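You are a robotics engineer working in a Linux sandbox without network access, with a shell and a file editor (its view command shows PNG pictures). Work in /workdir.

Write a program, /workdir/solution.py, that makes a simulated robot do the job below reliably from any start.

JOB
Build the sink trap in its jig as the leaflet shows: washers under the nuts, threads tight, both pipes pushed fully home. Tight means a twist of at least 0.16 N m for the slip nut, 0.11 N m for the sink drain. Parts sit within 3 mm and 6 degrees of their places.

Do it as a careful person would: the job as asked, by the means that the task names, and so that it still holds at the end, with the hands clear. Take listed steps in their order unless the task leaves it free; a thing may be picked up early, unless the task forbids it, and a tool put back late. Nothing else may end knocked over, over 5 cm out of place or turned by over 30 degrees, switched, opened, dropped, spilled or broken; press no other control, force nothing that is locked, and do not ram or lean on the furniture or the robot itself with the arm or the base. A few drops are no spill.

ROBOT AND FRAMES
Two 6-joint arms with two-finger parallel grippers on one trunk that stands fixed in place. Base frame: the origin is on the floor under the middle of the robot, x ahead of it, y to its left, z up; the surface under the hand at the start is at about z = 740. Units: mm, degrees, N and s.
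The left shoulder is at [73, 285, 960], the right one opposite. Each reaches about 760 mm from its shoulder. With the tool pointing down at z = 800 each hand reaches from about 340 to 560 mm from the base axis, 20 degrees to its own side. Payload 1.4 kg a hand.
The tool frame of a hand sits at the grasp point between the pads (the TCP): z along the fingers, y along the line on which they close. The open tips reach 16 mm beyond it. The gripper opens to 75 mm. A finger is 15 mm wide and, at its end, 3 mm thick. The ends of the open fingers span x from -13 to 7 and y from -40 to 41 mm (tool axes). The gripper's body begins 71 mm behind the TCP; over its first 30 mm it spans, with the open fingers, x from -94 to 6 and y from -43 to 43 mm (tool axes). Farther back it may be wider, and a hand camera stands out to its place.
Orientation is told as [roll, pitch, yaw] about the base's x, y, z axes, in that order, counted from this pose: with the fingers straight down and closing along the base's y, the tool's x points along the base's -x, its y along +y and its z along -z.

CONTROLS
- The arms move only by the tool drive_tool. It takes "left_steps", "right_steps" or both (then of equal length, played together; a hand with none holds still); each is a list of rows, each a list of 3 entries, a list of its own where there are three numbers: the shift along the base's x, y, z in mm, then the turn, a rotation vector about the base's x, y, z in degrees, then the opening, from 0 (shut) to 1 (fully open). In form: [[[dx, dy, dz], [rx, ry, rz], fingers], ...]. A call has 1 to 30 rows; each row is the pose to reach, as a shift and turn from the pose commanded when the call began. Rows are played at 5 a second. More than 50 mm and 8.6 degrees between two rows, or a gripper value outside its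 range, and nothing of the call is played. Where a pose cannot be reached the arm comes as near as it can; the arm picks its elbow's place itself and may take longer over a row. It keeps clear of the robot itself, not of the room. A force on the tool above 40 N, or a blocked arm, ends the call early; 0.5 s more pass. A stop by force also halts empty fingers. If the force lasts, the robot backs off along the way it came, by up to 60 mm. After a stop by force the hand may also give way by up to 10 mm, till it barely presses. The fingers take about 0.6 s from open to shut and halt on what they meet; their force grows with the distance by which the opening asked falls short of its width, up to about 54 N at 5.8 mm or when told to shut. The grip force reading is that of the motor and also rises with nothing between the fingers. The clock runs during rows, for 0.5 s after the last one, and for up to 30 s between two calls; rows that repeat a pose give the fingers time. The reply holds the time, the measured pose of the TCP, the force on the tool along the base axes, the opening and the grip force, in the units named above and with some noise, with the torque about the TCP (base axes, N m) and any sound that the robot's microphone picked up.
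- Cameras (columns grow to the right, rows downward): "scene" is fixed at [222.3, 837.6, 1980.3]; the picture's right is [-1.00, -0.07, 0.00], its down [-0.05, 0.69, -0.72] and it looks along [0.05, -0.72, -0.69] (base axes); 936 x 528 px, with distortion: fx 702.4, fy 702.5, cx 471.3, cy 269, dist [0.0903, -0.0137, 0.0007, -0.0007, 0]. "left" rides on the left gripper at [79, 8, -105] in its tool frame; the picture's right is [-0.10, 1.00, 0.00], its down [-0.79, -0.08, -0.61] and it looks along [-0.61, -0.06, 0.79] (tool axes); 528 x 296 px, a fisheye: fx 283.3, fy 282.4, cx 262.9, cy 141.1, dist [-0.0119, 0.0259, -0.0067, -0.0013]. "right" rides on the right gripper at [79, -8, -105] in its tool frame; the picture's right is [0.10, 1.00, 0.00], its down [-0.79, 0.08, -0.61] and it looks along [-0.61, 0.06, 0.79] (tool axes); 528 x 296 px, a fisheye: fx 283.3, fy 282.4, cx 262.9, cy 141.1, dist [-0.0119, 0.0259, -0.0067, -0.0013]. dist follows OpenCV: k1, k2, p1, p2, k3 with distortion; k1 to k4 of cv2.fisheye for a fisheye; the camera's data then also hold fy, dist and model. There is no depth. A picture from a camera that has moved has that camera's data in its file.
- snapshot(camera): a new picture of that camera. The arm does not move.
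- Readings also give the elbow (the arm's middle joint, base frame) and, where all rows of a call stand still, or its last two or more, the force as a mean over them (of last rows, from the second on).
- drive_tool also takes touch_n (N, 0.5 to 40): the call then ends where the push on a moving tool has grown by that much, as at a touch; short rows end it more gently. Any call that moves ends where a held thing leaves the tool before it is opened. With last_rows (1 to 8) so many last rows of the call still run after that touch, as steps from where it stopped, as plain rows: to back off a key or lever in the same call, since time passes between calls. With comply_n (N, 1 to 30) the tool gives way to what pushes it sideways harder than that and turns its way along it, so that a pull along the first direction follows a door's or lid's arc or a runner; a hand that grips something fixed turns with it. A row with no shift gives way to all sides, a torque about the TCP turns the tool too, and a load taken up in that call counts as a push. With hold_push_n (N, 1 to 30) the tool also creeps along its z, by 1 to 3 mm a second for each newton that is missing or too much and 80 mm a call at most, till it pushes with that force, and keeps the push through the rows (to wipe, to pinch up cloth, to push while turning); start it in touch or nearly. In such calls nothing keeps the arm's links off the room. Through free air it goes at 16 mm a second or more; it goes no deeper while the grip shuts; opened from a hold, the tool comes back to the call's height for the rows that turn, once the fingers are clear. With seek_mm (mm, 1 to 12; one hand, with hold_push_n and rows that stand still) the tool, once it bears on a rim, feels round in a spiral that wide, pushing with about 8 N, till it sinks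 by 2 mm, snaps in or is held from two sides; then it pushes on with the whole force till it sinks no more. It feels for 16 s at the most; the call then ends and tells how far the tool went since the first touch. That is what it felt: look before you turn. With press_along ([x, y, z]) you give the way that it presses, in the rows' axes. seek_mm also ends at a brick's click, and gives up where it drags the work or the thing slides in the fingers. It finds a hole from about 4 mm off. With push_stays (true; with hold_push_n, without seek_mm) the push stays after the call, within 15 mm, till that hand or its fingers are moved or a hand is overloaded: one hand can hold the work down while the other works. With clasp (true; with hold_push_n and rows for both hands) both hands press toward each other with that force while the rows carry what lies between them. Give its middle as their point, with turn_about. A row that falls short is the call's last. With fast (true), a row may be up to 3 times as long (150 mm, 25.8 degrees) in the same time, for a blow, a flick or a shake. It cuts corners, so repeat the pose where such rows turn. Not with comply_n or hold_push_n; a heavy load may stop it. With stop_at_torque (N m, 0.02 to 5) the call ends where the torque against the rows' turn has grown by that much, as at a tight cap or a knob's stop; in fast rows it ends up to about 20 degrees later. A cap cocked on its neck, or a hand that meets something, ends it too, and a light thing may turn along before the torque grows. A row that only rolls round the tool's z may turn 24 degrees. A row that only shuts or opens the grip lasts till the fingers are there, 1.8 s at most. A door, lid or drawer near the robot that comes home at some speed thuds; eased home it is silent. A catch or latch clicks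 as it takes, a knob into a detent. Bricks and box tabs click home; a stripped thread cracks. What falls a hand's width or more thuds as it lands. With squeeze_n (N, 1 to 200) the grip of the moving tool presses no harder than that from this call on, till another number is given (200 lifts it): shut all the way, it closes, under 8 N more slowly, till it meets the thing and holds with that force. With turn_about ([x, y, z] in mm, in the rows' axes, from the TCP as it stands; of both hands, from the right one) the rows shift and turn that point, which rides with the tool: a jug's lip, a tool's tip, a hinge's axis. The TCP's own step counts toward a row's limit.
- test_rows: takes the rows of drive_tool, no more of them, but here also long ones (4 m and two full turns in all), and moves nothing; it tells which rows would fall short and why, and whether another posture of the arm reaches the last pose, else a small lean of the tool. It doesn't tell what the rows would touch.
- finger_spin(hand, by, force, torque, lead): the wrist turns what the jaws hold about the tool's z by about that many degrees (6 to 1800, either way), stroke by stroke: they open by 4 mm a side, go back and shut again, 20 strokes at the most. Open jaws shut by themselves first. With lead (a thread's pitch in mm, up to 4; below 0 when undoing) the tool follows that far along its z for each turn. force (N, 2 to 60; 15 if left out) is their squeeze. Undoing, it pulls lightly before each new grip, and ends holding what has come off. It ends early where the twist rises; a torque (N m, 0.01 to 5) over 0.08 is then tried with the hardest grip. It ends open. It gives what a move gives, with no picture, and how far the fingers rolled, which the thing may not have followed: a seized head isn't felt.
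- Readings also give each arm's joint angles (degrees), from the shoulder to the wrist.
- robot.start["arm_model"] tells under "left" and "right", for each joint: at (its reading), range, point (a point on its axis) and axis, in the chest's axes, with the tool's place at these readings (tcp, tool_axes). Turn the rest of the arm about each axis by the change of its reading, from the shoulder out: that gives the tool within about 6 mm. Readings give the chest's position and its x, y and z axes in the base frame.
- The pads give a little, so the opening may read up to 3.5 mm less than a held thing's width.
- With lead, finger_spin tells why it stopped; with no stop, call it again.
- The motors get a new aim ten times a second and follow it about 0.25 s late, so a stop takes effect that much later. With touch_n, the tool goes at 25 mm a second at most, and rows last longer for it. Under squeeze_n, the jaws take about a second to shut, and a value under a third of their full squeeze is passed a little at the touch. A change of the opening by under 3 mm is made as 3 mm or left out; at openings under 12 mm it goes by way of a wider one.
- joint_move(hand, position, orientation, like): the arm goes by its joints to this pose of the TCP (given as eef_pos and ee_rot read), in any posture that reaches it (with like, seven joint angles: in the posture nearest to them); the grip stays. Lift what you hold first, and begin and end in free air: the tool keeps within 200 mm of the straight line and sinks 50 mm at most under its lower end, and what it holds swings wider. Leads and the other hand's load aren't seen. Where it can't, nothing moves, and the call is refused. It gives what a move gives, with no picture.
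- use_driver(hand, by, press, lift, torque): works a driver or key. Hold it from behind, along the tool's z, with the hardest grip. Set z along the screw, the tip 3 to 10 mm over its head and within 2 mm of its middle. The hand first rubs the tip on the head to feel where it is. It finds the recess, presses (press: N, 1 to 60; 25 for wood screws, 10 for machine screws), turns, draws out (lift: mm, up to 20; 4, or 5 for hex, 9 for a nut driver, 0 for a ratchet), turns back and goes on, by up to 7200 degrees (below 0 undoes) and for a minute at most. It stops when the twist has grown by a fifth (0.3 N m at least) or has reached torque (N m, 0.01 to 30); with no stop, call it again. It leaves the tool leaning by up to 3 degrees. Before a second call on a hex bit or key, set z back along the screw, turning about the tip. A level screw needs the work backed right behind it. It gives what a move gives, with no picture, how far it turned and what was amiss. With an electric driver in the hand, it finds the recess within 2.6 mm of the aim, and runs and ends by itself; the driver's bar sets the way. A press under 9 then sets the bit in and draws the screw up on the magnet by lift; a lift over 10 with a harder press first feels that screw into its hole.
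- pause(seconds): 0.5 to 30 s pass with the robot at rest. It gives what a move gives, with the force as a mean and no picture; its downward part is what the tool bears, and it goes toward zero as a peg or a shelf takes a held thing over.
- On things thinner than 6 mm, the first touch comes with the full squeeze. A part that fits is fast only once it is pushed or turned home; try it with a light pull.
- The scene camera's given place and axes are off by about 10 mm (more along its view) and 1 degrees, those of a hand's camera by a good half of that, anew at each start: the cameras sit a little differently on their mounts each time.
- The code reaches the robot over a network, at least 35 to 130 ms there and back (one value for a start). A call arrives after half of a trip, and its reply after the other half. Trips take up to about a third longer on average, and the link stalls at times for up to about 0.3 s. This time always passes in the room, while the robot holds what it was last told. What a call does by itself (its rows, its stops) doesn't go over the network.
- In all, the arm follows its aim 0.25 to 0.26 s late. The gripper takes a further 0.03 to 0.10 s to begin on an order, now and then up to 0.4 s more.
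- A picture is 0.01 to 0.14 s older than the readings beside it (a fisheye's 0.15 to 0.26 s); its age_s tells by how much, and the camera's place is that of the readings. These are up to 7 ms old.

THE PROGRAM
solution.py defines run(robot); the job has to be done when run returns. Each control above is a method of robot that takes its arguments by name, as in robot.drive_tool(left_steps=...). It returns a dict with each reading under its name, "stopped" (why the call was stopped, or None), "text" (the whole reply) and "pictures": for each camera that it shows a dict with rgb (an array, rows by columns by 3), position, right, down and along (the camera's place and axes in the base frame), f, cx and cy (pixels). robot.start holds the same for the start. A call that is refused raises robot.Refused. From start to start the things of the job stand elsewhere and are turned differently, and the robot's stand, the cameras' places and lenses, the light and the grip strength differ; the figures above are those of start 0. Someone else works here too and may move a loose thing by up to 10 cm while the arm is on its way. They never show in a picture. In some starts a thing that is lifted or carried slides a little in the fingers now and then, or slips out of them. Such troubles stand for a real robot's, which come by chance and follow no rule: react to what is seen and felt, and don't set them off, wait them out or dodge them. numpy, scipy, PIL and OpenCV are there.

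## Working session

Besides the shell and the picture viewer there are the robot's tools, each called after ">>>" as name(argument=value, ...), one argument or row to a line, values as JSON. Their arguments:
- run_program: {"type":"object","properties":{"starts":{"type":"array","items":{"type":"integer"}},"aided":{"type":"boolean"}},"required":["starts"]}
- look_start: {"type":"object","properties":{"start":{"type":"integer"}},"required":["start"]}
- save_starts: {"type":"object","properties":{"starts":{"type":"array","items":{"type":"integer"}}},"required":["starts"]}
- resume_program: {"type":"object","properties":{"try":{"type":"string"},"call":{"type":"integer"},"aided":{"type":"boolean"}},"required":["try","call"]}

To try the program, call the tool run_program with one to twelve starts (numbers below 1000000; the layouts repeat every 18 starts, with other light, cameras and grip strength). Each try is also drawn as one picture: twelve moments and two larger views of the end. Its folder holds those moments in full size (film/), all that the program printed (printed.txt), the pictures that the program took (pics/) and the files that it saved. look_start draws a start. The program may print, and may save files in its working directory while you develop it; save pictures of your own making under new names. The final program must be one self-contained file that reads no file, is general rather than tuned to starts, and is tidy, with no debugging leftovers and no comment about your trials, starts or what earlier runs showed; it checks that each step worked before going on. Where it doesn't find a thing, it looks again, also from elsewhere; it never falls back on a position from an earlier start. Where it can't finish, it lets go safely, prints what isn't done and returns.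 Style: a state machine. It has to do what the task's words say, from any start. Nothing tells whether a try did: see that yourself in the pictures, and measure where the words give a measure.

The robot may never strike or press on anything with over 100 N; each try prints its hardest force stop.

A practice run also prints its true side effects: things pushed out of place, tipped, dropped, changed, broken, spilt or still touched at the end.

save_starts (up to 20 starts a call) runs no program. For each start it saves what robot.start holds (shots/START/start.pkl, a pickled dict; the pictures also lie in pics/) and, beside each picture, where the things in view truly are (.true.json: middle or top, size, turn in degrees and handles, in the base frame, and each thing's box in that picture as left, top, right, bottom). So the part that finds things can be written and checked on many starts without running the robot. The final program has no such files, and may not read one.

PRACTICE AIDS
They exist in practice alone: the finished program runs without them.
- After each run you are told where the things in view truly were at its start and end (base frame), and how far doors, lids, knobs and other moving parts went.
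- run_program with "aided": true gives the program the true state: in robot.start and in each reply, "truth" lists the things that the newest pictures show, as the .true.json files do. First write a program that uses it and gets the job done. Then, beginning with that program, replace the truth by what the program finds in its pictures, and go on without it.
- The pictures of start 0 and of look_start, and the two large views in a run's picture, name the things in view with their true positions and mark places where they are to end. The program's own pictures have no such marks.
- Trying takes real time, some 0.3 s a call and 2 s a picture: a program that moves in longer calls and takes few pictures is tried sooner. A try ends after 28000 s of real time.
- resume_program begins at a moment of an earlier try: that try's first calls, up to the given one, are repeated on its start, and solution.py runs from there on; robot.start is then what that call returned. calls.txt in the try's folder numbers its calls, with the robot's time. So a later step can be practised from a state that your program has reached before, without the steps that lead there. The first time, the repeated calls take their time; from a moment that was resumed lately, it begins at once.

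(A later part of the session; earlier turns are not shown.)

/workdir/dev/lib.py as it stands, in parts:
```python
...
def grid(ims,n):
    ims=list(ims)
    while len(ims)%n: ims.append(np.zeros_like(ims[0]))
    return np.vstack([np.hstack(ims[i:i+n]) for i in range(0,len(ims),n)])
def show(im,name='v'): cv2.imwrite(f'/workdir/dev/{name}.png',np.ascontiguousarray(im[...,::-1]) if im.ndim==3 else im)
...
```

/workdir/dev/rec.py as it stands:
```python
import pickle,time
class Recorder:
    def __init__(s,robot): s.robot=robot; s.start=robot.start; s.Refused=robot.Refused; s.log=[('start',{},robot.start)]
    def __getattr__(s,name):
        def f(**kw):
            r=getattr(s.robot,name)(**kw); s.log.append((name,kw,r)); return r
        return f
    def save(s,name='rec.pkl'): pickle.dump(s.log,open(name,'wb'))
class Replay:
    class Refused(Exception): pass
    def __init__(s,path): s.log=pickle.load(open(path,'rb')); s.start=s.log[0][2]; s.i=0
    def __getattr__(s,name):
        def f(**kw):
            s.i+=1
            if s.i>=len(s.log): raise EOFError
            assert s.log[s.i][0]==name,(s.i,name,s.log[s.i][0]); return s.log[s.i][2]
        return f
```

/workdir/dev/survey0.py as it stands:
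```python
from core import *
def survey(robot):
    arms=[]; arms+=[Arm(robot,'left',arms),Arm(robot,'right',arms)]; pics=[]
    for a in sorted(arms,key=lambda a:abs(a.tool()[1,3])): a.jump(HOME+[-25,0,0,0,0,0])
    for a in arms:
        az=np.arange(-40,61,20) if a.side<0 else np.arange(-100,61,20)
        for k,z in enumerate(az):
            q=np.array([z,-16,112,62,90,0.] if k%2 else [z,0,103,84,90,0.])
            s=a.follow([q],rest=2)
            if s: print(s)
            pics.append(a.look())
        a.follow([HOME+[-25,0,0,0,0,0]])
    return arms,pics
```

>>> run_program(
  starts=[0,1,2,3,4,5,6,7,8],
)

```text
start 0: the program ran to its end; ended at 42 s after 34 calls; force stops 0; side effects: none; picture: runs/011_start0/film.png
truly, at the start (base frame, mm): trap bend middle [417.0, -285.0, 760.0], turned -140.0 degrees; slip washer middle [204.0, -555.0, 767.0], turned -137.0 degrees; slip washer middle [153.0, -603.0, 767.0], turned -137.0 degrees; wall flange middle [635.0, -175.0, 748.0], turned -111.0 degrees; tailpiece gasket middle [102.0, -651.0, 767.0], turned -137.0 degrees; drain strainer middle [144.0, -486.0, 757.0], turned 79.0 degrees; slip nut middle [355.0, -113.0, 750.0], turned 49.0 degrees; slip nut middle [630.0, -320.0, 750.0], turned 127.0 degrees; chrome tailpiece middle [344.0, -588.0, 756.0], turned 3.0 degrees; wall arm middle [-11.0, -764.0, 756.0], turned -47.0 degrees; sink drain middle [493.0, -31.0, 759.0], turned 52.0 degrees; peg board middle [174.0, -632.0, 757.0], turned -137.0 degrees
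truly, at the end (base frame, mm): trap bend middle [417.0, -285.0, 760.0], turned -140.0 degrees; slip washer middle [204.0, -555.0, 767.0], turned -137.0 degrees; slip washer middle [153.0, -603.0, 767.0], turned -137.0 degrees; wall flange middle [635.0, -175.0, 748.0], turned -111.0 degrees; tailpiece gasket middle [102.0, -651.0, 767.0], turned -137.0 degrees; drain strainer middle [144.0, -486.0, 757.0], turned 79.0 degrees; slip nut middle [355.0, -113.0, 750.0], turned 49.0 degrees; slip nut middle [630.0, -320.0, 750.0], turned 127.0 degrees; chrome tailpiece middle [344.0, -588.0, 756.0], turned 3.0 degrees; wall arm middle [-11.0, -764.0, 756.0], turned -47.0 degrees; sink drain middle [493.0, -31.0, 759.0], turned 52.0 degrees; peg board middle [174.0, -632.0, 757.0], turned -137.0 degrees; trap leaflet middle [584.0, -668.0, 873.0], turned -126.0 degrees
43.12690043449402 0.710307095

start 1: the program ran to its end; ended at 41 s after 34 calls; force stops 0; side effects: none; picture: runs/011_start1/film.png
truly, at the start (base frame, mm): trap bend middle [517.0, 174.0, 760.0], turned -90.0 degrees; slip washer middle [471.0, -193.0, 767.0], turned -85.0 degrees; slip washer middle [476.0, -263.0, 767.0], turned -85.0 degrees; wall flange middle [489.0, 330.0, 748.0], turned -113.0 degrees; tailpiece gasket middle [482.0, -333.0, 767.0], turned -85.0 degrees; drain strainer middle [394.0, -252.0, 757.0], turned 10.0 degrees; slip nut middle [295.0, 123.0, 750.0], turned -59.0 degrees; slip nut middle [644.0, 113.0, 750.0], turned 88.0 degrees; chrome tailpiece middle [661.0, -154.0, 756.0], turned -165.0 degrees; wall arm middle [592.0, -501.0, 756.0], turned -23.0 degrees; sink drain middle [331.0, 347.0, 759.0], turned -101.0 degrees; peg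 board middle [512.0, -265.0, 757.0], turned -85.0 degrees
truly, at the end (base frame, mm): trap bend middle [517.0, 174.0, 760.0], turned -90.0 degrees; slip washer middle [471.0, -193.0, 767.0], turned -85.0 degrees; slip washer middle [476.0, -263.0, 767.0], turned -85.0 degrees; wall flange middle [489.0, 330.0, 748.0], turned -113.0 degrees; tailpiece gasket middle [482.0, -333.0, 767.0], turned -85.0 degrees; drain strainer middle [394.0, -252.0, 757.0], turned 10.0 degrees; slip nut middle [295.0, 123.0, 750.0], turned -59.0 degrees; slip nut middle [644.0, 113.0, 750.0], turned 88.0 degrees; chrome tailpiece middle [661.0, -154.0, 756.0], turned -165.0 degrees; wall arm middle [592.0, -501.0, 756.0], turned -23.0 degrees; sink drain middle [331.0, 347.0, 759.0], turned -101.0 degrees; peg board middle [512.0, -265.0, 757.0], turned -85.0 degrees
39.916149854660034 0.679242997

start 2: the program ran to its end; ended at 40 s after 34 calls; force stops 0; side effects: none; picture: runs/011_start2/film.png
truly, at the start (base frame, mm): trap bend middle [585.0, 273.0, 760.0], turned -93.0 degrees; slip washer middle [383.0, -86.0, 767.0], turned -103.0 degrees; slip washer middle [367.0, -154.0, 767.0], turned -103.0 degrees; wall flange middle [596.0, 476.0, 748.0], turned -172.0 degrees; tailpiece gasket middle [351.0, -222.0, 767.0], turned -103.0 degrees; drain strainer middle [622.0, 54.0, 757.0], turned 138.0 degrees; slip nut middle [485.0, 388.0, 750.0], turned -85.0 degrees; slip nut middle [417.0, 575.0, 750.0], turned -92.0 degrees; chrome tailpiece middle [421.0, -256.0, 770.0], turned 168.0 degrees; wall arm middle [493.0, -395.0, 756.0], turned -5.0 degrees; sink drain middle [724.0, 393.0, 759.0], turned 127.0 degrees; peg board middle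 [400.0, -167.0, 757.0], turned -103.0 degrees
truly, at the end (base frame, mm): trap bend middle [585.0, 273.0, 760.0], turned -93.0 degrees; slip washer middle [383.0, -86.0, 767.0], turned -103.0 degrees; slip washer middle [367.0, -154.0, 767.0], turned -103.0 degrees; wall flange middle [596.0, 476.0, 748.0], turned -172.0 degrees; tailpiece gasket middle [351.0, -222.0, 767.0], turned -103.0 degrees; drain strainer middle [622.0, 54.0, 757.0], turned 138.0 degrees; slip nut middle [485.0, 388.0, 750.0], turned -85.0 degrees; slip nut middle [417.0, 575.0, 750.0], turned -92.0 degrees; chrome tailpiece middle [421.0, -256.0, 770.0], turned 168.0 degrees; wall arm middle [493.0, -395.0, 756.0], turned -5.0 degrees; sink drain middle [724.0, 393.0, 759.0], turned 127.0 degrees; peg board middle [400.0, -167.0, 757.0], turned -103.0 degrees
42.14355206489563 0.712922313

start 3: the program ran to its end; ended at 43 s after 34 calls; force stops 0; side effects: none; picture: runs/011_start3/film.png
truly, at the start (base frame, mm): trap bend middle [462.0, 214.0, 760.0], turned -86.0 degrees; slip washer middle [400.0, -109.0, 767.0], turned -110.0 degrees; slip washer middle [375.0, -175.0, 767.0], turned -110.0 degrees; wall flange middle [515.0, 473.0, 748.0], turned 51.0 degrees; tailpiece gasket middle [351.0, -241.0, 767.0], turned -110.0 degrees; drain strainer middle [650.0, -163.0, 757.0], turned -48.0 degrees; slip nut middle [326.0, 272.0, 750.0], turned 149.0 degrees; slip nut middle [370.0, 443.0, 750.0], turned 153.0 degrees; chrome tailpiece middle [613.0, -283.0, 756.0], turned 68.0 degrees; wall arm middle [467.0, -449.0, 756.0], turned -23.0 degrees; sink drain middle [591.0, 356.0, 759.0], turned -114.0 degrees; peg board middle [407.0, -192.0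, 757.0], turned -110.0 degrees
truly, at the end (base frame, mm): trap bend middle [462.0, 214.0, 760.0], turned -86.0 degrees; slip washer middle [400.0, -109.0, 767.0], turned -110.0 degrees; slip washer middle [375.0, -175.0, 767.0], turned -110.0 degrees; wall flange middle [515.0, 473.0, 748.0], turned 51.0 degrees; tailpiece gasket middle [351.0, -241.0, 767.0], turned -110.0 degrees; drain strainer middle [650.0, -163.0, 757.0], turned -48.0 degrees; slip nut middle [326.0, 272.0, 750.0], turned 149.0 degrees; slip nut middle [370.0, 443.0, 750.0], turned 153.0 degrees; chrome tailpiece middle [613.0, -283.0, 756.0], turned 68.0 degrees; wall arm middle [467.0, -449.0, 756.0], turned -23.0 degrees; sink drain middle [591.0, 356.0, 759.0], turned -114.0 degrees; peg board middle [407.0, -192.0, 757.0], turned -110.0 degrees
43.313249588012695 0.63790915

start 4: the program ran to its end; ended at 41 s after 34 calls; force stops 0; side effects: none; picture: runs/011_start4/film.png
truly, at the start (base frame, mm): trap bend middle [439.0, 243.0, 760.0], turned -82.0 degrees; slip washer middle [448.0, -98.0, 767.0], turned -98.0 degrees; slip washer middle [438.0, -167.0, 767.0], turned -98.0 degrees; wall flange middle [410.0, 603.0, 748.0], turned 153.0 degrees; tailpiece gasket middle [428.0, -236.0, 767.0], turned -98.0 degrees; drain strainer middle [606.0, -209.0, 757.0], turned 178.0 degrees; slip nut middle [515.0, 454.0, 750.0], turned -87.0 degrees; slip nut middle [533.0, 554.0, 750.0], turned 168.0 degrees; chrome tailpiece middle [640.0, 131.0, 756.0], turned 165.0 degrees; wall arm middle [462.0, -400.0, 756.0], turned 20.0 degrees; sink drain middle [606.0, 433.0, 759.0], turned -42.0 degrees; peg board middle [472.0, -177.0, 757.0], turned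 -98.0 degrees
truly, at the end (base frame, mm): trap bend middle [439.0, 243.0, 760.0], turned -82.0 degrees; slip washer middle [448.0, -98.0, 767.0], turned -98.0 degrees; slip washer middle [438.0, -167.0, 767.0], turned -98.0 degrees; wall flange middle [410.0, 603.0, 748.0], turned 153.0 degrees; tailpiece gasket middle [428.0, -236.0, 767.0], turned -98.0 degrees; drain strainer middle [606.0, -209.0, 757.0], turned 178.0 degrees; slip nut middle [515.0, 454.0, 750.0], turned -87.0 degrees; slip nut middle [533.0, 554.0, 750.0], turned 168.0 degrees; chrome tailpiece middle [640.0, 131.0, 756.0], turned 165.0 degrees; wall arm middle [462.0, -400.0, 756.0], turned 20.0 degrees; sink drain middle [606.0, 433.0, 759.0], turned -42.0 degrees; peg board middle [472.0, -177.0, 757.0], turned -98.0 degrees
41.782477617263794 0.642452543

start 5: the program ran to its end; ended at 42 s after 34 calls; force stops 0; side effects: none; picture: runs/011_start5/film.png
truly, at the start (base frame, mm): trap bend middle [640.0, 215.0, 760.0], turned -91.0 degrees; slip washer middle [440.0, -155.0, 767.0], turned -93.0 degrees; slip washer middle [436.0, -225.0, 767.0], turned -93.0 degrees; wall flange middle [714.0, 398.0, 748.0], turned 102.0 degrees; tailpiece gasket middle [432.0, -295.0, 767.0], turned -93.0 degrees; drain strainer middle [512.0, 24.0, 769.0], turned -24.0 degrees; slip nut middle [503.0, 489.0, 750.0], turned -14.0 degrees; slip nut middle [513.0, 372.0, 750.0], turned 176.0 degrees; chrome tailpiece middle [539.0, -493.0, 756.0], turned 175.0 degrees; wall arm middle [584.0, -411.0, 756.0], turned 0.0 degrees; sink drain middle [391.0, 289.0, 759.0], turned 141.0 degrees; peg board middle [471.0, -232.0, 757.0], turned -93.0 degrees
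truly, at the end (base frame, mm): trap bend middle [640.0, 215.0, 760.0], turned -91.0 degrees; slip washer middle [440.0, -155.0, 767.0], turned -93.0 degrees; slip washer middle [436.0, -225.0, 767.0], turned -93.0 degrees; wall flange middle [714.0, 398.0, 748.0], turned 102.0 degrees; tailpiece gasket middle [432.0, -295.0, 767.0], turned -93.0 degrees; drain strainer middle [512.0, 24.0, 769.0], turned -24.0 degrees; slip nut middle [503.0, 489.0, 750.0], turned -14.0 degrees; slip nut middle [513.0, 372.0, 750.0], turned 176.0 degrees; chrome tailpiece middle [539.0, -493.0, 756.0], turned 175.0 degrees; wall arm middle [584.0, -411.0, 756.0], turned 0.0 degrees; sink drain middle [391.0, 289.0, 759.0], turned 141.0 degrees; peg board middle [471.0, -232.0, 757.0], turned -93.0 degrees
41.39134168624878 0.695599161

start 6: the program ran to its end; ended at 42 s after 34 calls; force stops 0; side effects: none; picture: runs/011_start6/film.png
truly, at the start (base frame, mm): trap bend middle [535.0, 215.0, 760.0], turned -101.0 degrees; slip washer middle [456.0, -204.0, 767.0], turned -84.0 degrees; slip washer middle [463.0, -273.0, 767.0], turned -84.0 degrees; wall flange middle [687.0, 375.0, 748.0], turned 91.0 degrees; tailpiece gasket middle [470.0, -343.0, 767.0], turned -84.0 degrees; drain strainer middle [428.0, -112.0, 757.0], turned -35.0 degrees; slip nut middle [403.0, 147.0, 750.0], turned 138.0 degrees; slip nut middle [692.0, 245.0, 750.0], turned -176.0 degrees; chrome tailpiece middle [647.0, -283.0, 756.0], turned 30.0 degrees; wall arm middle [608.0, -491.0, 756.0], turned -21.0 degrees; sink drain middle [536.0, 346.0, 759.0], turned -26.0 degrees; peg board middle [498.0, -275.0, 757.0], turned -84.0 degrees
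truly, at the end (base frame, mm): trap bend middle [535.0, 215.0, 760.0], turned -101.0 degrees; slip washer middle [456.0, -204.0, 767.0], turned -84.0 degrees; slip washer middle [463.0, -273.0, 767.0], turned -84.0 degrees; wall flange middle [687.0, 375.0, 748.0], turned 91.0 degrees; tailpiece gasket middle [470.0, -343.0, 767.0], turned -84.0 degrees; drain strainer middle [428.0, -112.0, 757.0], turned -35.0 degrees; slip nut middle [403.0, 147.0, 750.0], turned 138.0 degrees; slip nut middle [692.0, 245.0, 750.0], turned -176.0 degrees; chrome tailpiece middle [647.0, -283.0, 756.0], turned 30.0 degrees; wall arm middle [608.0, -491.0, 756.0], turned -21.0 degrees; sink drain middle [536.0, 346.0, 759.0], turned -26.0 degrees; peg board middle [498.0, -275.0, 757.0], turned -84.0 degrees
41.32860994338989 0.657649947

start 7: the program ran to its end; ended at 41 s after 34 calls; force stops 0; side effects: none; picture: runs/011_start7/film.png
truly, at the start (base frame, mm): trap bend middle [442.0, 244.0, 760.0], turned -107.0 degrees; slip washer middle [464.0, -101.0, 767.0], turned -91.0 degrees; slip washer middle [463.0, -171.0, 767.0], turned -91.0 degrees; wall flange middle [434.0, 539.0, 748.0], turned 73.0 degrees; tailpiece gasket middle [462.0, -241.0, 767.0], turned -91.0 degrees; drain strainer middle [585.0, -36.0, 762.0], turned 41.0 degrees; slip nut middle [418.0, 102.0, 750.0], turned 33.0 degrees; slip nut middle [612.0, 270.0, 750.0], turned 45.0 degrees; chrome tailpiece middle [658.0, -102.0, 756.0], turned 16.0 degrees; wall arm middle [552.0, -378.0, 756.0], turned -7.0 degrees; sink drain middle [703.0, 486.0, 759.0], turned 118.0 degrees; peg board middle [498.0, -177.0, 757.0], turned -91.0 degrees
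truly, at the end (base frame, mm): trap bend middle [442.0, 244.0, 760.0], turned -107.0 degrees; slip washer middle [464.0, -101.0, 767.0], turned -91.0 degrees; slip washer middle [463.0, -171.0, 767.0], turned -91.0 degrees; wall flange middle [434.0, 539.0, 748.0], turned 73.0 degrees; tailpiece gasket middle [462.0, -241.0, 767.0], turned -91.0 degrees; drain strainer middle [585.0, -36.0, 762.0], turned 41.0 degrees; slip nut middle [418.0, 102.0, 750.0], turned 33.0 degrees; slip nut middle [612.0, 270.0, 750.0], turned 45.0 degrees; chrome tailpiece middle [658.0, -102.0, 756.0], turned 16.0 degrees; wall arm middle [552.0, -378.0, 756.0], turned -7.0 degrees; sink drain middle [703.0, 486.0, 759.0], turned 118.0 degrees; peg board middle [498.0, -177.0, 757.0], turned -91.0 degrees
37.43394756317139 0.638238864

start 8: the program ran to its end; ended at 40 s after 34 calls; force stops 0; side effects: none; picture: runs/011_start8/film.png
truly, at the start (base frame, mm): trap bend middle [551.0, 113.0, 760.0], turned -89.0 degrees; slip washer middle [383.0, -226.0, 767.0], turned -62.0 degrees; slip washer middle [416.0, -287.0, 767.0], turned -62.0 degrees; wall flange middle [676.0, 403.0, 748.0], turned 130.0 degrees; tailpiece gasket middle [449.0, -349.0, 767.0], turned -62.0 degrees; drain strainer middle [490.0, -220.0, 771.0], turned 7.0 degrees; slip nut middle [307.0, 158.0, 750.0], turned 122.0 degrees; slip nut middle [519.0, 295.0, 750.0], turned -47.0 degrees; chrome tailpiece middle [394.0, -447.0, 756.0], turned 101.0 degrees; wall arm middle [724.0, -448.0, 756.0], turned -30.0 degrees; sink drain middle [706.0, 239.0, 759.0], turned -55.0 degrees; peg board middle [449.0, -275.0, 757.0], turned -62.0 degrees
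truly, at the end (base frame, mm): trap bend middle [551.0, 113.0, 760.0], turned -89.0 degrees; slip washer middle [383.0, -226.0, 767.0], turned -62.0 degrees; slip washer middle [416.0, -287.0, 767.0], turned -62.0 degrees; wall flange middle [676.0, 403.0, 748.0], turned 130.0 degrees; tailpiece gasket middle [449.0, -349.0, 767.0], turned -62.0 degrees; drain strainer middle [490.0, -220.0, 771.0], turned 7.0 degrees; slip nut middle [307.0, 158.0, 750.0], turned 122.0 degrees; slip nut middle [519.0, 295.0, 750.0], turned -47.0 degrees; chrome tailpiece middle [394.0, -447.0, 756.0], turned 101.0 degrees; wall arm middle [724.0, -448.0, 756.0], turned -30.0 degrees; sink drain middle [706.0, 239.0, 759.0], turned -55.0 degrees; peg board middle [449.0, -275.0, 757.0], turned -62.0 degrees
40.11377954483032 0.734763638
```

>>> run_program(
  starts=[9,10,11,12,13,14,15,16,17],
)

```text
start 9: the program ran to its end; ended at 43 s after 34 calls; force stops 0; side effects: none; picture: runs/012_start9/film.png
truly, at the start (base frame, mm): trap bend middle [459.0, -20.0, 760.0], turned -92.0 degrees; slip washer middle [468.0, -390.0, 767.0], turned -99.0 degrees; slip washer middle [457.0, -460.0, 767.0], turned -99.0 degrees; wall flange middle [482.0, 249.0, 748.0], turned 103.0 degrees; tailpiece gasket middle [446.0, -529.0, 767.0], turned -99.0 degrees; drain strainer middle [427.0, -301.0, 757.0], turned 78.0 degrees; slip nut middle [663.0, 40.0, 750.0], turned 142.0 degrees; slip nut middle [582.0, 127.0, 750.0], turned 66.0 degrees; chrome tailpiece middle [452.0, -199.0, 768.0], turned -3.0 degrees; wall arm middle [477.0, -684.0, 756.0], turned -15.0 degrees; sink drain middle [750.0, 72.0, 759.0], turned -91.0 degrees; peg board middle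 [491.0, -470.0, 757.0], turned -99.0 degrees
truly, at the end (base frame, mm): trap bend middle [459.0, -20.0, 760.0], turned -92.0 degrees; slip washer middle [468.0, -390.0, 767.0], turned -99.0 degrees; slip washer middle [457.0, -460.0, 767.0], turned -99.0 degrees; wall flange middle [482.0, 249.0, 748.0], turned 103.0 degrees; tailpiece gasket middle [446.0, -529.0, 767.0], turned -99.0 degrees; drain strainer middle [427.0, -301.0, 757.0], turned 78.0 degrees; slip nut middle [663.0, 40.0, 750.0], turned 142.0 degrees; slip nut middle [582.0, 127.0, 750.0], turned 66.0 degrees; chrome tailpiece middle [452.0, -199.0, 768.0], turned -3.0 degrees; wall arm middle [477.0, -684.0, 756.0], turned -15.0 degrees; sink drain middle [750.0, 72.0, 759.0], turned -91.0 degrees; peg board middle [491.0, -470.0, 757.0], turned -99.0 degrees
37.93039345741272 0.616370941

start 10: the program ran to its end; ended at 41 s after 34 calls; force stops 0; side effects: none; picture: runs/012_start10/film.png
truly, at the start (base frame, mm): trap bend middle [386.0, -90.0, 760.0], turned -87.0 degrees; slip washer middle [482.0, -412.0, 767.0], turned -88.0 degrees; slip washer middle [485.0, -482.0, 767.0], turned -88.0 degrees; wall flange middle [413.0, 211.0, 748.0], turned -86.0 degrees; tailpiece gasket middle [489.0, -552.0, 767.0], turned -88.0 degrees; drain strainer middle [396.0, -471.0, 757.0], turned 126.0 degrees; slip nut middle [513.0, 128.0, 750.0], turned -29.0 degrees; slip nut middle [588.0, 303.0, 750.0], turned 65.0 degrees; chrome tailpiece middle [655.0, -520.0, 756.0], turned 147.0 degrees; wall arm middle [464.0, -682.0, 756.0], turned -17.0 degrees; sink drain middle [673.0, -35.0, 759.0], turned -33.0 degrees; peg board middle [521.0, -485.0, 757.0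], turned -88.0 degrees
truly, at the end (base frame, mm): trap bend middle [386.0, -90.0, 760.0], turned -87.0 degrees; slip washer middle [482.0, -412.0, 767.0], turned -88.0 degrees; slip washer middle [485.0, -482.0, 767.0], turned -88.0 degrees; wall flange middle [413.0, 211.0, 748.0], turned -86.0 degrees; tailpiece gasket middle [489.0, -552.0, 767.0], turned -88.0 degrees; drain strainer middle [396.0, -471.0, 757.0], turned 126.0 degrees; slip nut middle [513.0, 128.0, 750.0], turned -29.0 degrees; slip nut middle [588.0, 303.0, 750.0], turned 65.0 degrees; chrome tailpiece middle [655.0, -520.0, 756.0], turned 147.0 degrees; wall arm middle [464.0, -682.0, 756.0], turned -17.0 degrees; sink drain middle [673.0, -35.0, 759.0], turned -33.0 degrees; peg board middle [521.0, -485.0, 757.0], turned -88.0 degrees
32.47247648239136 0.66514295

start 11: the program ran to its end; ended at 40 s after 34 calls; force stops 0; side effects: none; picture: runs/012_start11/film.png
truly, at the start (base frame, mm): trap bend middle [531.0, 85.0, 760.0], turned -101.0 degrees; slip washer middle [371.0, -303.0, 767.0], turned -91.0 degrees; slip washer middle [369.0, -373.0, 767.0], turned -91.0 degrees; wall flange middle [409.0, 251.0, 748.0], turned -153.0 degrees; tailpiece gasket middle [368.0, -443.0, 767.0], turned -91.0 degrees; drain strainer middle [448.0, -424.0, 771.0], turned -55.0 degrees; slip nut middle [347.0, 16.0, 750.0], turned -165.0 degrees; slip nut middle [710.0, 82.0, 750.0], turned 173.0 degrees; chrome tailpiece middle [482.0, -127.0, 768.0], turned -39.0 degrees; wall arm middle [504.0, -594.0, 756.0], turned 13.0 degrees; sink drain middle [541.0, 382.0, 759.0], turned 150.0 degrees; peg board middle [404.0, -379.0, 757.0], turned -91.0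 degrees
truly, at the end (base frame, mm): trap bend middle [531.0, 85.0, 760.0], turned -101.0 degrees; slip washer middle [371.0, -303.0, 767.0], turned -91.0 degrees; slip washer middle [369.0, -373.0, 767.0], turned -91.0 degrees; wall flange middle [409.0, 251.0, 748.0], turned -153.0 degrees; tailpiece gasket middle [368.0, -443.0, 767.0], turned -91.0 degrees; drain strainer middle [448.0, -424.0, 771.0], turned -55.0 degrees; slip nut middle [347.0, 16.0, 750.0], turned -165.0 degrees; slip nut middle [710.0, 82.0, 750.0], turned 173.0 degrees; chrome tailpiece middle [482.0, -127.0, 768.0], turned -39.0 degrees; wall arm middle [504.0, -594.0, 756.0], turned 13.0 degrees; sink drain middle [541.0, 382.0, 759.0], turned 150.0 degrees; peg board middle [404.0, -379.0, 757.0], turned -91.0 degrees
35.76186919212341 0.674347113

start 12: the program ran to its end; ended at 40 s after 34 calls; force stops 0; side effects: none; picture: runs/012_start12/film.png
truly, at the start (base frame, mm): trap bend middle [533.0, 163.0, 760.0], turned -89.0 degrees; slip washer middle [523.0, -192.0, 767.0], turned -88.0 degrees; slip washer middle [525.0, -262.0, 767.0], turned -88.0 degrees; wall flange middle [265.0, 220.0, 748.0], turned 40.0 degrees; tailpiece gasket middle [527.0, -332.0, 767.0], turned -88.0 degrees; drain strainer middle [630.0, -85.0, 757.0], turned 71.0 degrees; slip nut middle [326.0, -27.0, 750.0], turned -128.0 degrees; slip nut middle [654.0, 60.0, 750.0], turned -70.0 degrees; chrome tailpiece middle [395.0, -293.0, 756.0], turned 111.0 degrees; wall arm middle [460.0, -487.0, 756.0], turned -32.0 degrees; sink drain middle [507.0, 378.0, 759.0], turned -81.0 degrees
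truly, at the end (base frame, mm): trap bend middle [533.0, 163.0, 760.0], turned -89.0 degrees; slip washer middle [523.0, -192.0, 767.0], turned -88.0 degrees; slip washer middle [525.0, -262.0, 767.0], turned -88.0 degrees; wall flange middle [265.0, 220.0, 748.0], turned 40.0 degrees; tailpiece gasket middle [527.0, -332.0, 767.0], turned -88.0 degrees; drain strainer middle [630.0, -85.0, 757.0], turned 71.0 degrees; slip nut middle [326.0, -27.0, 750.0], turned -128.0 degrees; slip nut middle [654.0, 60.0, 750.0], turned -70.0 degrees; chrome tailpiece middle [395.0, -293.0, 756.0], turned 111.0 degrees; wall arm middle [460.0, -487.0, 756.0], turned -32.0 degrees; sink drain middle [507.0, 378.0, 759.0], turned -81.0 degrees; peg board middle [560.0, -266.0, 757.0], turned -88.0 degrees
35.932016372680664 0.630680311

start 13: the program ran to its end; ended at 40 s after 34 calls; force stops 0; side effects: none; picture: runs/012_start13/film.png
truly, at the start (base frame, mm): trap bend middle [512.0, 82.0, 760.0], turned -93.0 degrees; slip washer middle [454.0, -304.0, 767.0], turned -90.0 degrees; slip washer middle [454.0, -374.0, 767.0], turned -90.0 degrees; wall flange middle [512.0, 356.0, 748.0], turned 155.0 degrees; tailpiece gasket middle [454.0, -444.0, 767.0], turned -90.0 degrees; drain strainer middle [482.0, -647.0, 757.0], turned -77.0 degrees; slip nut middle [268.0, -72.0, 750.0], turned 115.0 degrees; slip nut middle [430.0, 219.0, 750.0], turned 165.0 degrees; chrome tailpiece middle [397.0, -526.0, 756.0], turned -65.0 degrees; wall arm middle [536.0, -561.0, 756.0], turned 0.0 degrees; sink drain middle [640.0, 29.0, 759.0], turned -119.0 degrees; peg board middle [489.0, -379.0, 757.0], turned -90.0 degrees
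truly, at the end (base frame, mm): trap bend middle [512.0, 82.0, 760.0], turned -93.0 degrees; slip washer middle [454.0, -304.0, 767.0], turned -90.0 degrees; slip washer middle [454.0, -374.0, 767.0], turned -90.0 degrees; wall flange middle [512.0, 356.0, 748.0], turned 155.0 degrees; tailpiece gasket middle [454.0, -444.0, 767.0], turned -90.0 degrees; drain strainer middle [482.0, -647.0, 757.0], turned -77.0 degrees; slip nut middle [268.0, -72.0, 750.0], turned 115.0 degrees; slip nut middle [430.0, 219.0, 750.0], turned 165.0 degrees; chrome tailpiece middle [397.0, -526.0, 756.0], turned -65.0 degrees; wall arm middle [536.0, -561.0, 756.0], turned 0.0 degrees; sink drain middle [640.0, 29.0, 759.0], turned -119.0 degrees; peg board middle [489.0, -379.0, 757.0], turned -90.0 degrees
35.455615282058716 0.612770099

start 14: the program ran to its end; ended at 43 s after 34 calls; force stops 0; side effects: none; picture: runs/012_start14/film.png
truly, at the start (base frame, mm): trap bend middle [524.0, 191.0, 760.0], turned -77.0 degrees; slip washer middle [448.0, -196.0, 767.0], turned -98.0 degrees; slip washer middle [439.0, -265.0, 767.0], turned -98.0 degrees; wall flange middle [277.0, 61.0, 748.0], turned -48.0 degrees; tailpiece gasket middle [430.0, -334.0, 767.0], turned -98.0 degrees; drain strainer middle [636.0, -65.0, 757.0], turned 166.0 degrees; slip nut middle [636.0, 324.0, 750.0], turned -164.0 degrees; slip nut middle [626.0, 36.0, 750.0], turned -67.0 degrees; chrome tailpiece middle [377.0, -181.0, 756.0], turned 47.0 degrees; wall arm middle [477.0, -491.0, 756.0], turned 2.0 degrees; sink drain middle [518.0, 468.0, 759.0], turned 119.0 degrees; peg board middle [473.0, -275.0, 757.0], turned -98.0 degrees
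truly, at the end (base frame, mm): trap bend middle [524.0, 191.0, 760.0], turned -77.0 degrees; slip washer middle [448.0, -196.0, 767.0], turned -98.0 degrees; slip washer middle [439.0, -265.0, 767.0], turned -98.0 degrees; wall flange middle [277.0, 61.0, 748.0], turned -48.0 degrees; tailpiece gasket middle [430.0, -334.0, 767.0], turned -98.0 degrees; drain strainer middle [636.0, -65.0, 757.0], turned 166.0 degrees; slip nut middle [636.0, 324.0, 750.0], turned -164.0 degrees; slip nut middle [626.0, 36.0, 750.0], turned -67.0 degrees; chrome tailpiece middle [377.0, -181.0, 756.0], turned 47.0 degrees; wall arm middle [477.0, -491.0, 756.0], turned 2.0 degrees; sink drain middle [518.0, 468.0, 759.0], turned 119.0 degrees; peg board middle [473.0, -275.0, 757.0], turned -98.0 degrees
38.265265226364136 0.652787786

start 15: the program ran to its end; ended at 43 s after 34 calls; force stops 0; side effects: none; picture: runs/012_start15/film.png
truly, at the start (base frame, mm): trap bend middle [545.0, 175.0, 760.0], turned -67.0 degrees; slip washer middle [402.0, -175.0, 767.0], turned -105.0 degrees; slip washer middle [384.0, -242.0, 767.0], turned -105.0 degrees; wall flange middle [564.0, 393.0, 748.0], turned -105.0 degrees; tailpiece gasket middle [366.0, -310.0, 767.0], turned -105.0 degrees; drain strainer middle [600.0, -94.0, 757.0], turned 84.0 degrees; slip nut middle [407.0, 310.0, 750.0], turned 63.0 degrees; slip nut middle [615.0, -26.0, 750.0], turned 13.0 degrees; chrome tailpiece middle [431.0, -49.0, 764.0], turned 177.0 degrees; wall arm middle [457.0, -468.0, 756.0], turned 9.0 degrees; sink drain middle [312.0, 318.0, 759.0], turned -100.0 degrees; peg board middle [416.0, -256.0, 757.0], turned -105.0 degrees
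truly, at the end (base frame, mm): trap bend middle [545.0, 175.0, 760.0], turned -67.0 degrees; slip washer middle [402.0, -175.0, 767.0], turned -105.0 degrees; slip washer middle [384.0, -242.0, 767.0], turned -105.0 degrees; wall flange middle [564.0, 393.0, 748.0], turned -105.0 degrees; tailpiece gasket middle [366.0, -310.0, 767.0], turned -105.0 degrees; drain strainer middle [600.0, -94.0, 757.0], turned 84.0 degrees; slip nut middle [407.0, 310.0, 750.0], turned 63.0 degrees; slip nut middle [615.0, -26.0, 750.0], turned 13.0 degrees; chrome tailpiece middle [431.0, -49.0, 764.0], turned 177.0 degrees; wall arm middle [457.0, -468.0, 756.0], turned 9.0 degrees; sink drain middle [312.0, 318.0, 759.0], turned -100.0 degrees; peg board middle [416.0, -256.0, 757.0], turned -105.0 degrees
38.67412734031677 0.650512674

start 16: the program ran to its end; ended at 43 s after 34 calls; force stops 0; side effects: none; picture: runs/012_start16/film.png
truly, at the start (base frame, mm): trap bend middle [445.0, 215.0, 760.0], turned -73.0 degrees; slip washer middle [499.0, -158.0, 767.0], turned -81.0 degrees; slip washer middle [510.0, -227.0, 767.0], turned -81.0 degrees; wall flange middle [651.0, 384.0, 748.0], turned -117.0 degrees; tailpiece gasket middle [520.0, -296.0, 767.0], turned -81.0 degrees; drain strainer middle [604.0, 95.0, 757.0], turned -142.0 degrees; slip nut middle [367.0, 539.0, 750.0], turned -91.0 degrees; slip nut middle [559.0, 357.0, 750.0], turned -14.0 degrees; chrome tailpiece middle [558.0, -118.0, 770.0], turned -95.0 degrees; wall arm middle [435.0, -440.0, 756.0], turned 13.0 degrees; sink drain middle [468.0, 384.0, 759.0], turned -52.0 degrees; peg board middle [545.0, -227.0, 757.0], turned -81.0 degrees
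truly, at the end (base frame, mm): trap bend middle [445.0, 215.0, 760.0], turned -73.0 degrees; slip washer middle [499.0, -158.0, 767.0], turned -81.0 degrees; slip washer middle [510.0, -227.0, 767.0], turned -81.0 degrees; wall flange middle [651.0, 384.0, 748.0], turned -117.0 degrees; tailpiece gasket middle [520.0, -296.0, 767.0], turned -81.0 degrees; drain strainer middle [604.0, 95.0, 757.0], turned -142.0 degrees; slip nut middle [367.0, 539.0, 750.0], turned -91.0 degrees; slip nut middle [559.0, 357.0, 750.0], turned -14.0 degrees; chrome tailpiece middle [558.0, -118.0, 770.0], turned -95.0 degrees; wall arm middle [435.0, -440.0, 756.0], turned 13.0 degrees; sink drain middle [468.0, 384.0, 759.0], turned -52.0 degrees; peg board middle [545.0, -227.0, 757.0], turned -81.0 degrees
37.16599464416504 0.62454392

start 17: the program ran to its end; ended at 43 s after 34 calls; force stops 0; side effects: none; picture: runs/012_start17/film.png
truly, at the start (base frame, mm): trap bend middle [573.0, -357.0, 760.0], turned -98.0 degrees; slip washer middle [267.0, -548.0, 767.0], turned -138.0 degrees; slip washer middle [215.0, -594.0, 767.0], turned -138.0 degrees; wall flange middle [677.0, -135.0, 748.0], turned -152.0 degrees; tailpiece gasket middle [163.0, -641.0, 767.0], turned -138.0 degrees; drain strainer middle [98.0, -529.0, 757.0], turned 170.0 degrees; slip nut middle [711.0, -230.0, 750.0], turned 153.0 degrees; slip nut middle [669.0, 9.0, 750.0], turned 152.0 degrees; chrome tailpiece middle [394.0, -599.0, 756.0], turned -37.0 degrees; wall arm middle [165.0, -841.0, 756.0], turned -61.0 degrees; sink drain middle [474.0, -12.0, 759.0], turned -29.0 degrees; peg board middle [234.0, -624.0, 757.0], turned -138.0 degrees
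truly, at the end (base frame, mm): trap bend middle [573.0, -357.0, 760.0], turned -98.0 degrees; slip washer middle [267.0, -548.0, 767.0], turned -138.0 degrees; slip washer middle [215.0, -594.0, 767.0], turned -138.0 degrees; wall flange middle [677.0, -135.0, 748.0], turned -152.0 degrees; tailpiece gasket middle [163.0, -641.0, 767.0], turned -138.0 degrees; drain strainer middle [98.0, -529.0, 757.0], turned 170.0 degrees; slip nut middle [711.0, -230.0, 750.0], turned 153.0 degrees; slip nut middle [669.0, 9.0, 750.0], turned 152.0 degrees; chrome tailpiece middle [394.0, -599.0, 756.0], turned -37.0 degrees; wall arm middle [165.0, -841.0, 756.0], turned -61.0 degrees; sink drain middle [474.0, -12.0, 759.0], turned -29.0 degrees; peg board middle [234.0, -624.0, 757.0], turned -138.0 degrees; trap leaflet middle [528.0, -711.0, 873.0], turned -139.0 degrees
36.80763602256775 0.645181741
```

```bash
ls /workdir/runs; df -h /workdir | tail -1
```

```text
002_start1
003_start4
004_start9
005_start9
006_start4
007_start4
008_start4
008_start5
010_start0
011_start0
011_start1
011_start2
011_start3
011_start4
011_start5
011_start6
011_start7
011_start8
012_start10
012_start11
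012_start12
012_start13
012_start14
012_start15
012_start16
012_start17
012_start9
/dev/vda        252G  2.0G   80G   3% /
```

```bash
cd /workdir/dev; cat > truth.py <<'E'
import json,os,glob
TRUTH={}
for s in os.listdir('/workdir/shots'):
    for f in glob.glob(f'/workdir/shots/{s}/pics/*.true.json'):
        for t in json.load(open(f))['things']:
            L=TRUTH.setdefault(int(s)%18,[])
            if not any(u['name']==t['name'] and sum(abs(a-b) for a,b in zip(u['centre'],t['centre']))<8 for u in L): L.append(t)
E
cat > col0.py <<'E'
from survey0 import *
from rec import *
from truth import *
print({k:len(v) for k,v in sorted(TRUTH.items())}); print([(k,t['centre'],t['size'],t['yaw'],t['tilt']) for k,v in TRUTH.items() for t in v if 'leaf' in t['name']])
def load(s): return survey(Replay(glob.glob(f'../runs/01[12]_start{s}/rec.pkl')[0]))
if __name__=='__main__':
  ims=[]
  for s,i in((0,8),(2,3),(8,11),(11,12)):
    arms,pics=load(s); p=pics[i]; L=np.log(cv2.GaussianBlur(p.rgb.astype(np.float32),(0,0),.8)+4); a=L[...,0]-L[...,1]; b=L[...,2]-L[...,1]
    g=(a+b<-.25)&(a<-.03)&p.free; t=np.median(L[g],0); print(s,np.exp(t),t-t[1],g.mean()); L-=t; a=L[...,0]-L[...,1]; b=L[...,2]-L[...,1]
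    cm=lambda v,lo,hi:cv2.applyColorMap((np.clip((v-lo)/(hi-lo),0,1)*255).astype(np.uint8),cv2.COLORMAP_TURBO)[::-1,::-1,::-1]
    ims+=[p.rgb[::-1,::-1],cm(a,-.2,1.),cm(b,-.6,.6),cm(L[...,1],-1.2,1.2)]
  show(cv2.resize(grid(ims,4),None,fx=.8,fy=.8,interpolation=cv2.INTER_AREA))
E
python3 col0.py
```

```text
{0: 12, 1: 12, 2: 12, 3: 12, 4: 12, 5: 12, 6: 12, 7: 12, 8: 12, 9: 12, 10: 12, 11: 12, 12: 11, 13: 12, 14: 12, 15: 12, 16: 12, 17: 12}
[]
0 [62.75 67.1  49.35] [-0.07  0.   -0.31] 0.38246698402948404
2 [ 91.09 108.2   91.86] [-0.17  0.   -0.16] 0.3408323095823096
8 [84.54 93.41 72.3 ] [-0.1   0.   -0.26] 0.32740197583947583
11 [ 90.79 104.71  84.98] [-0.14  0.   -0.21] 0.4568552927927928
```

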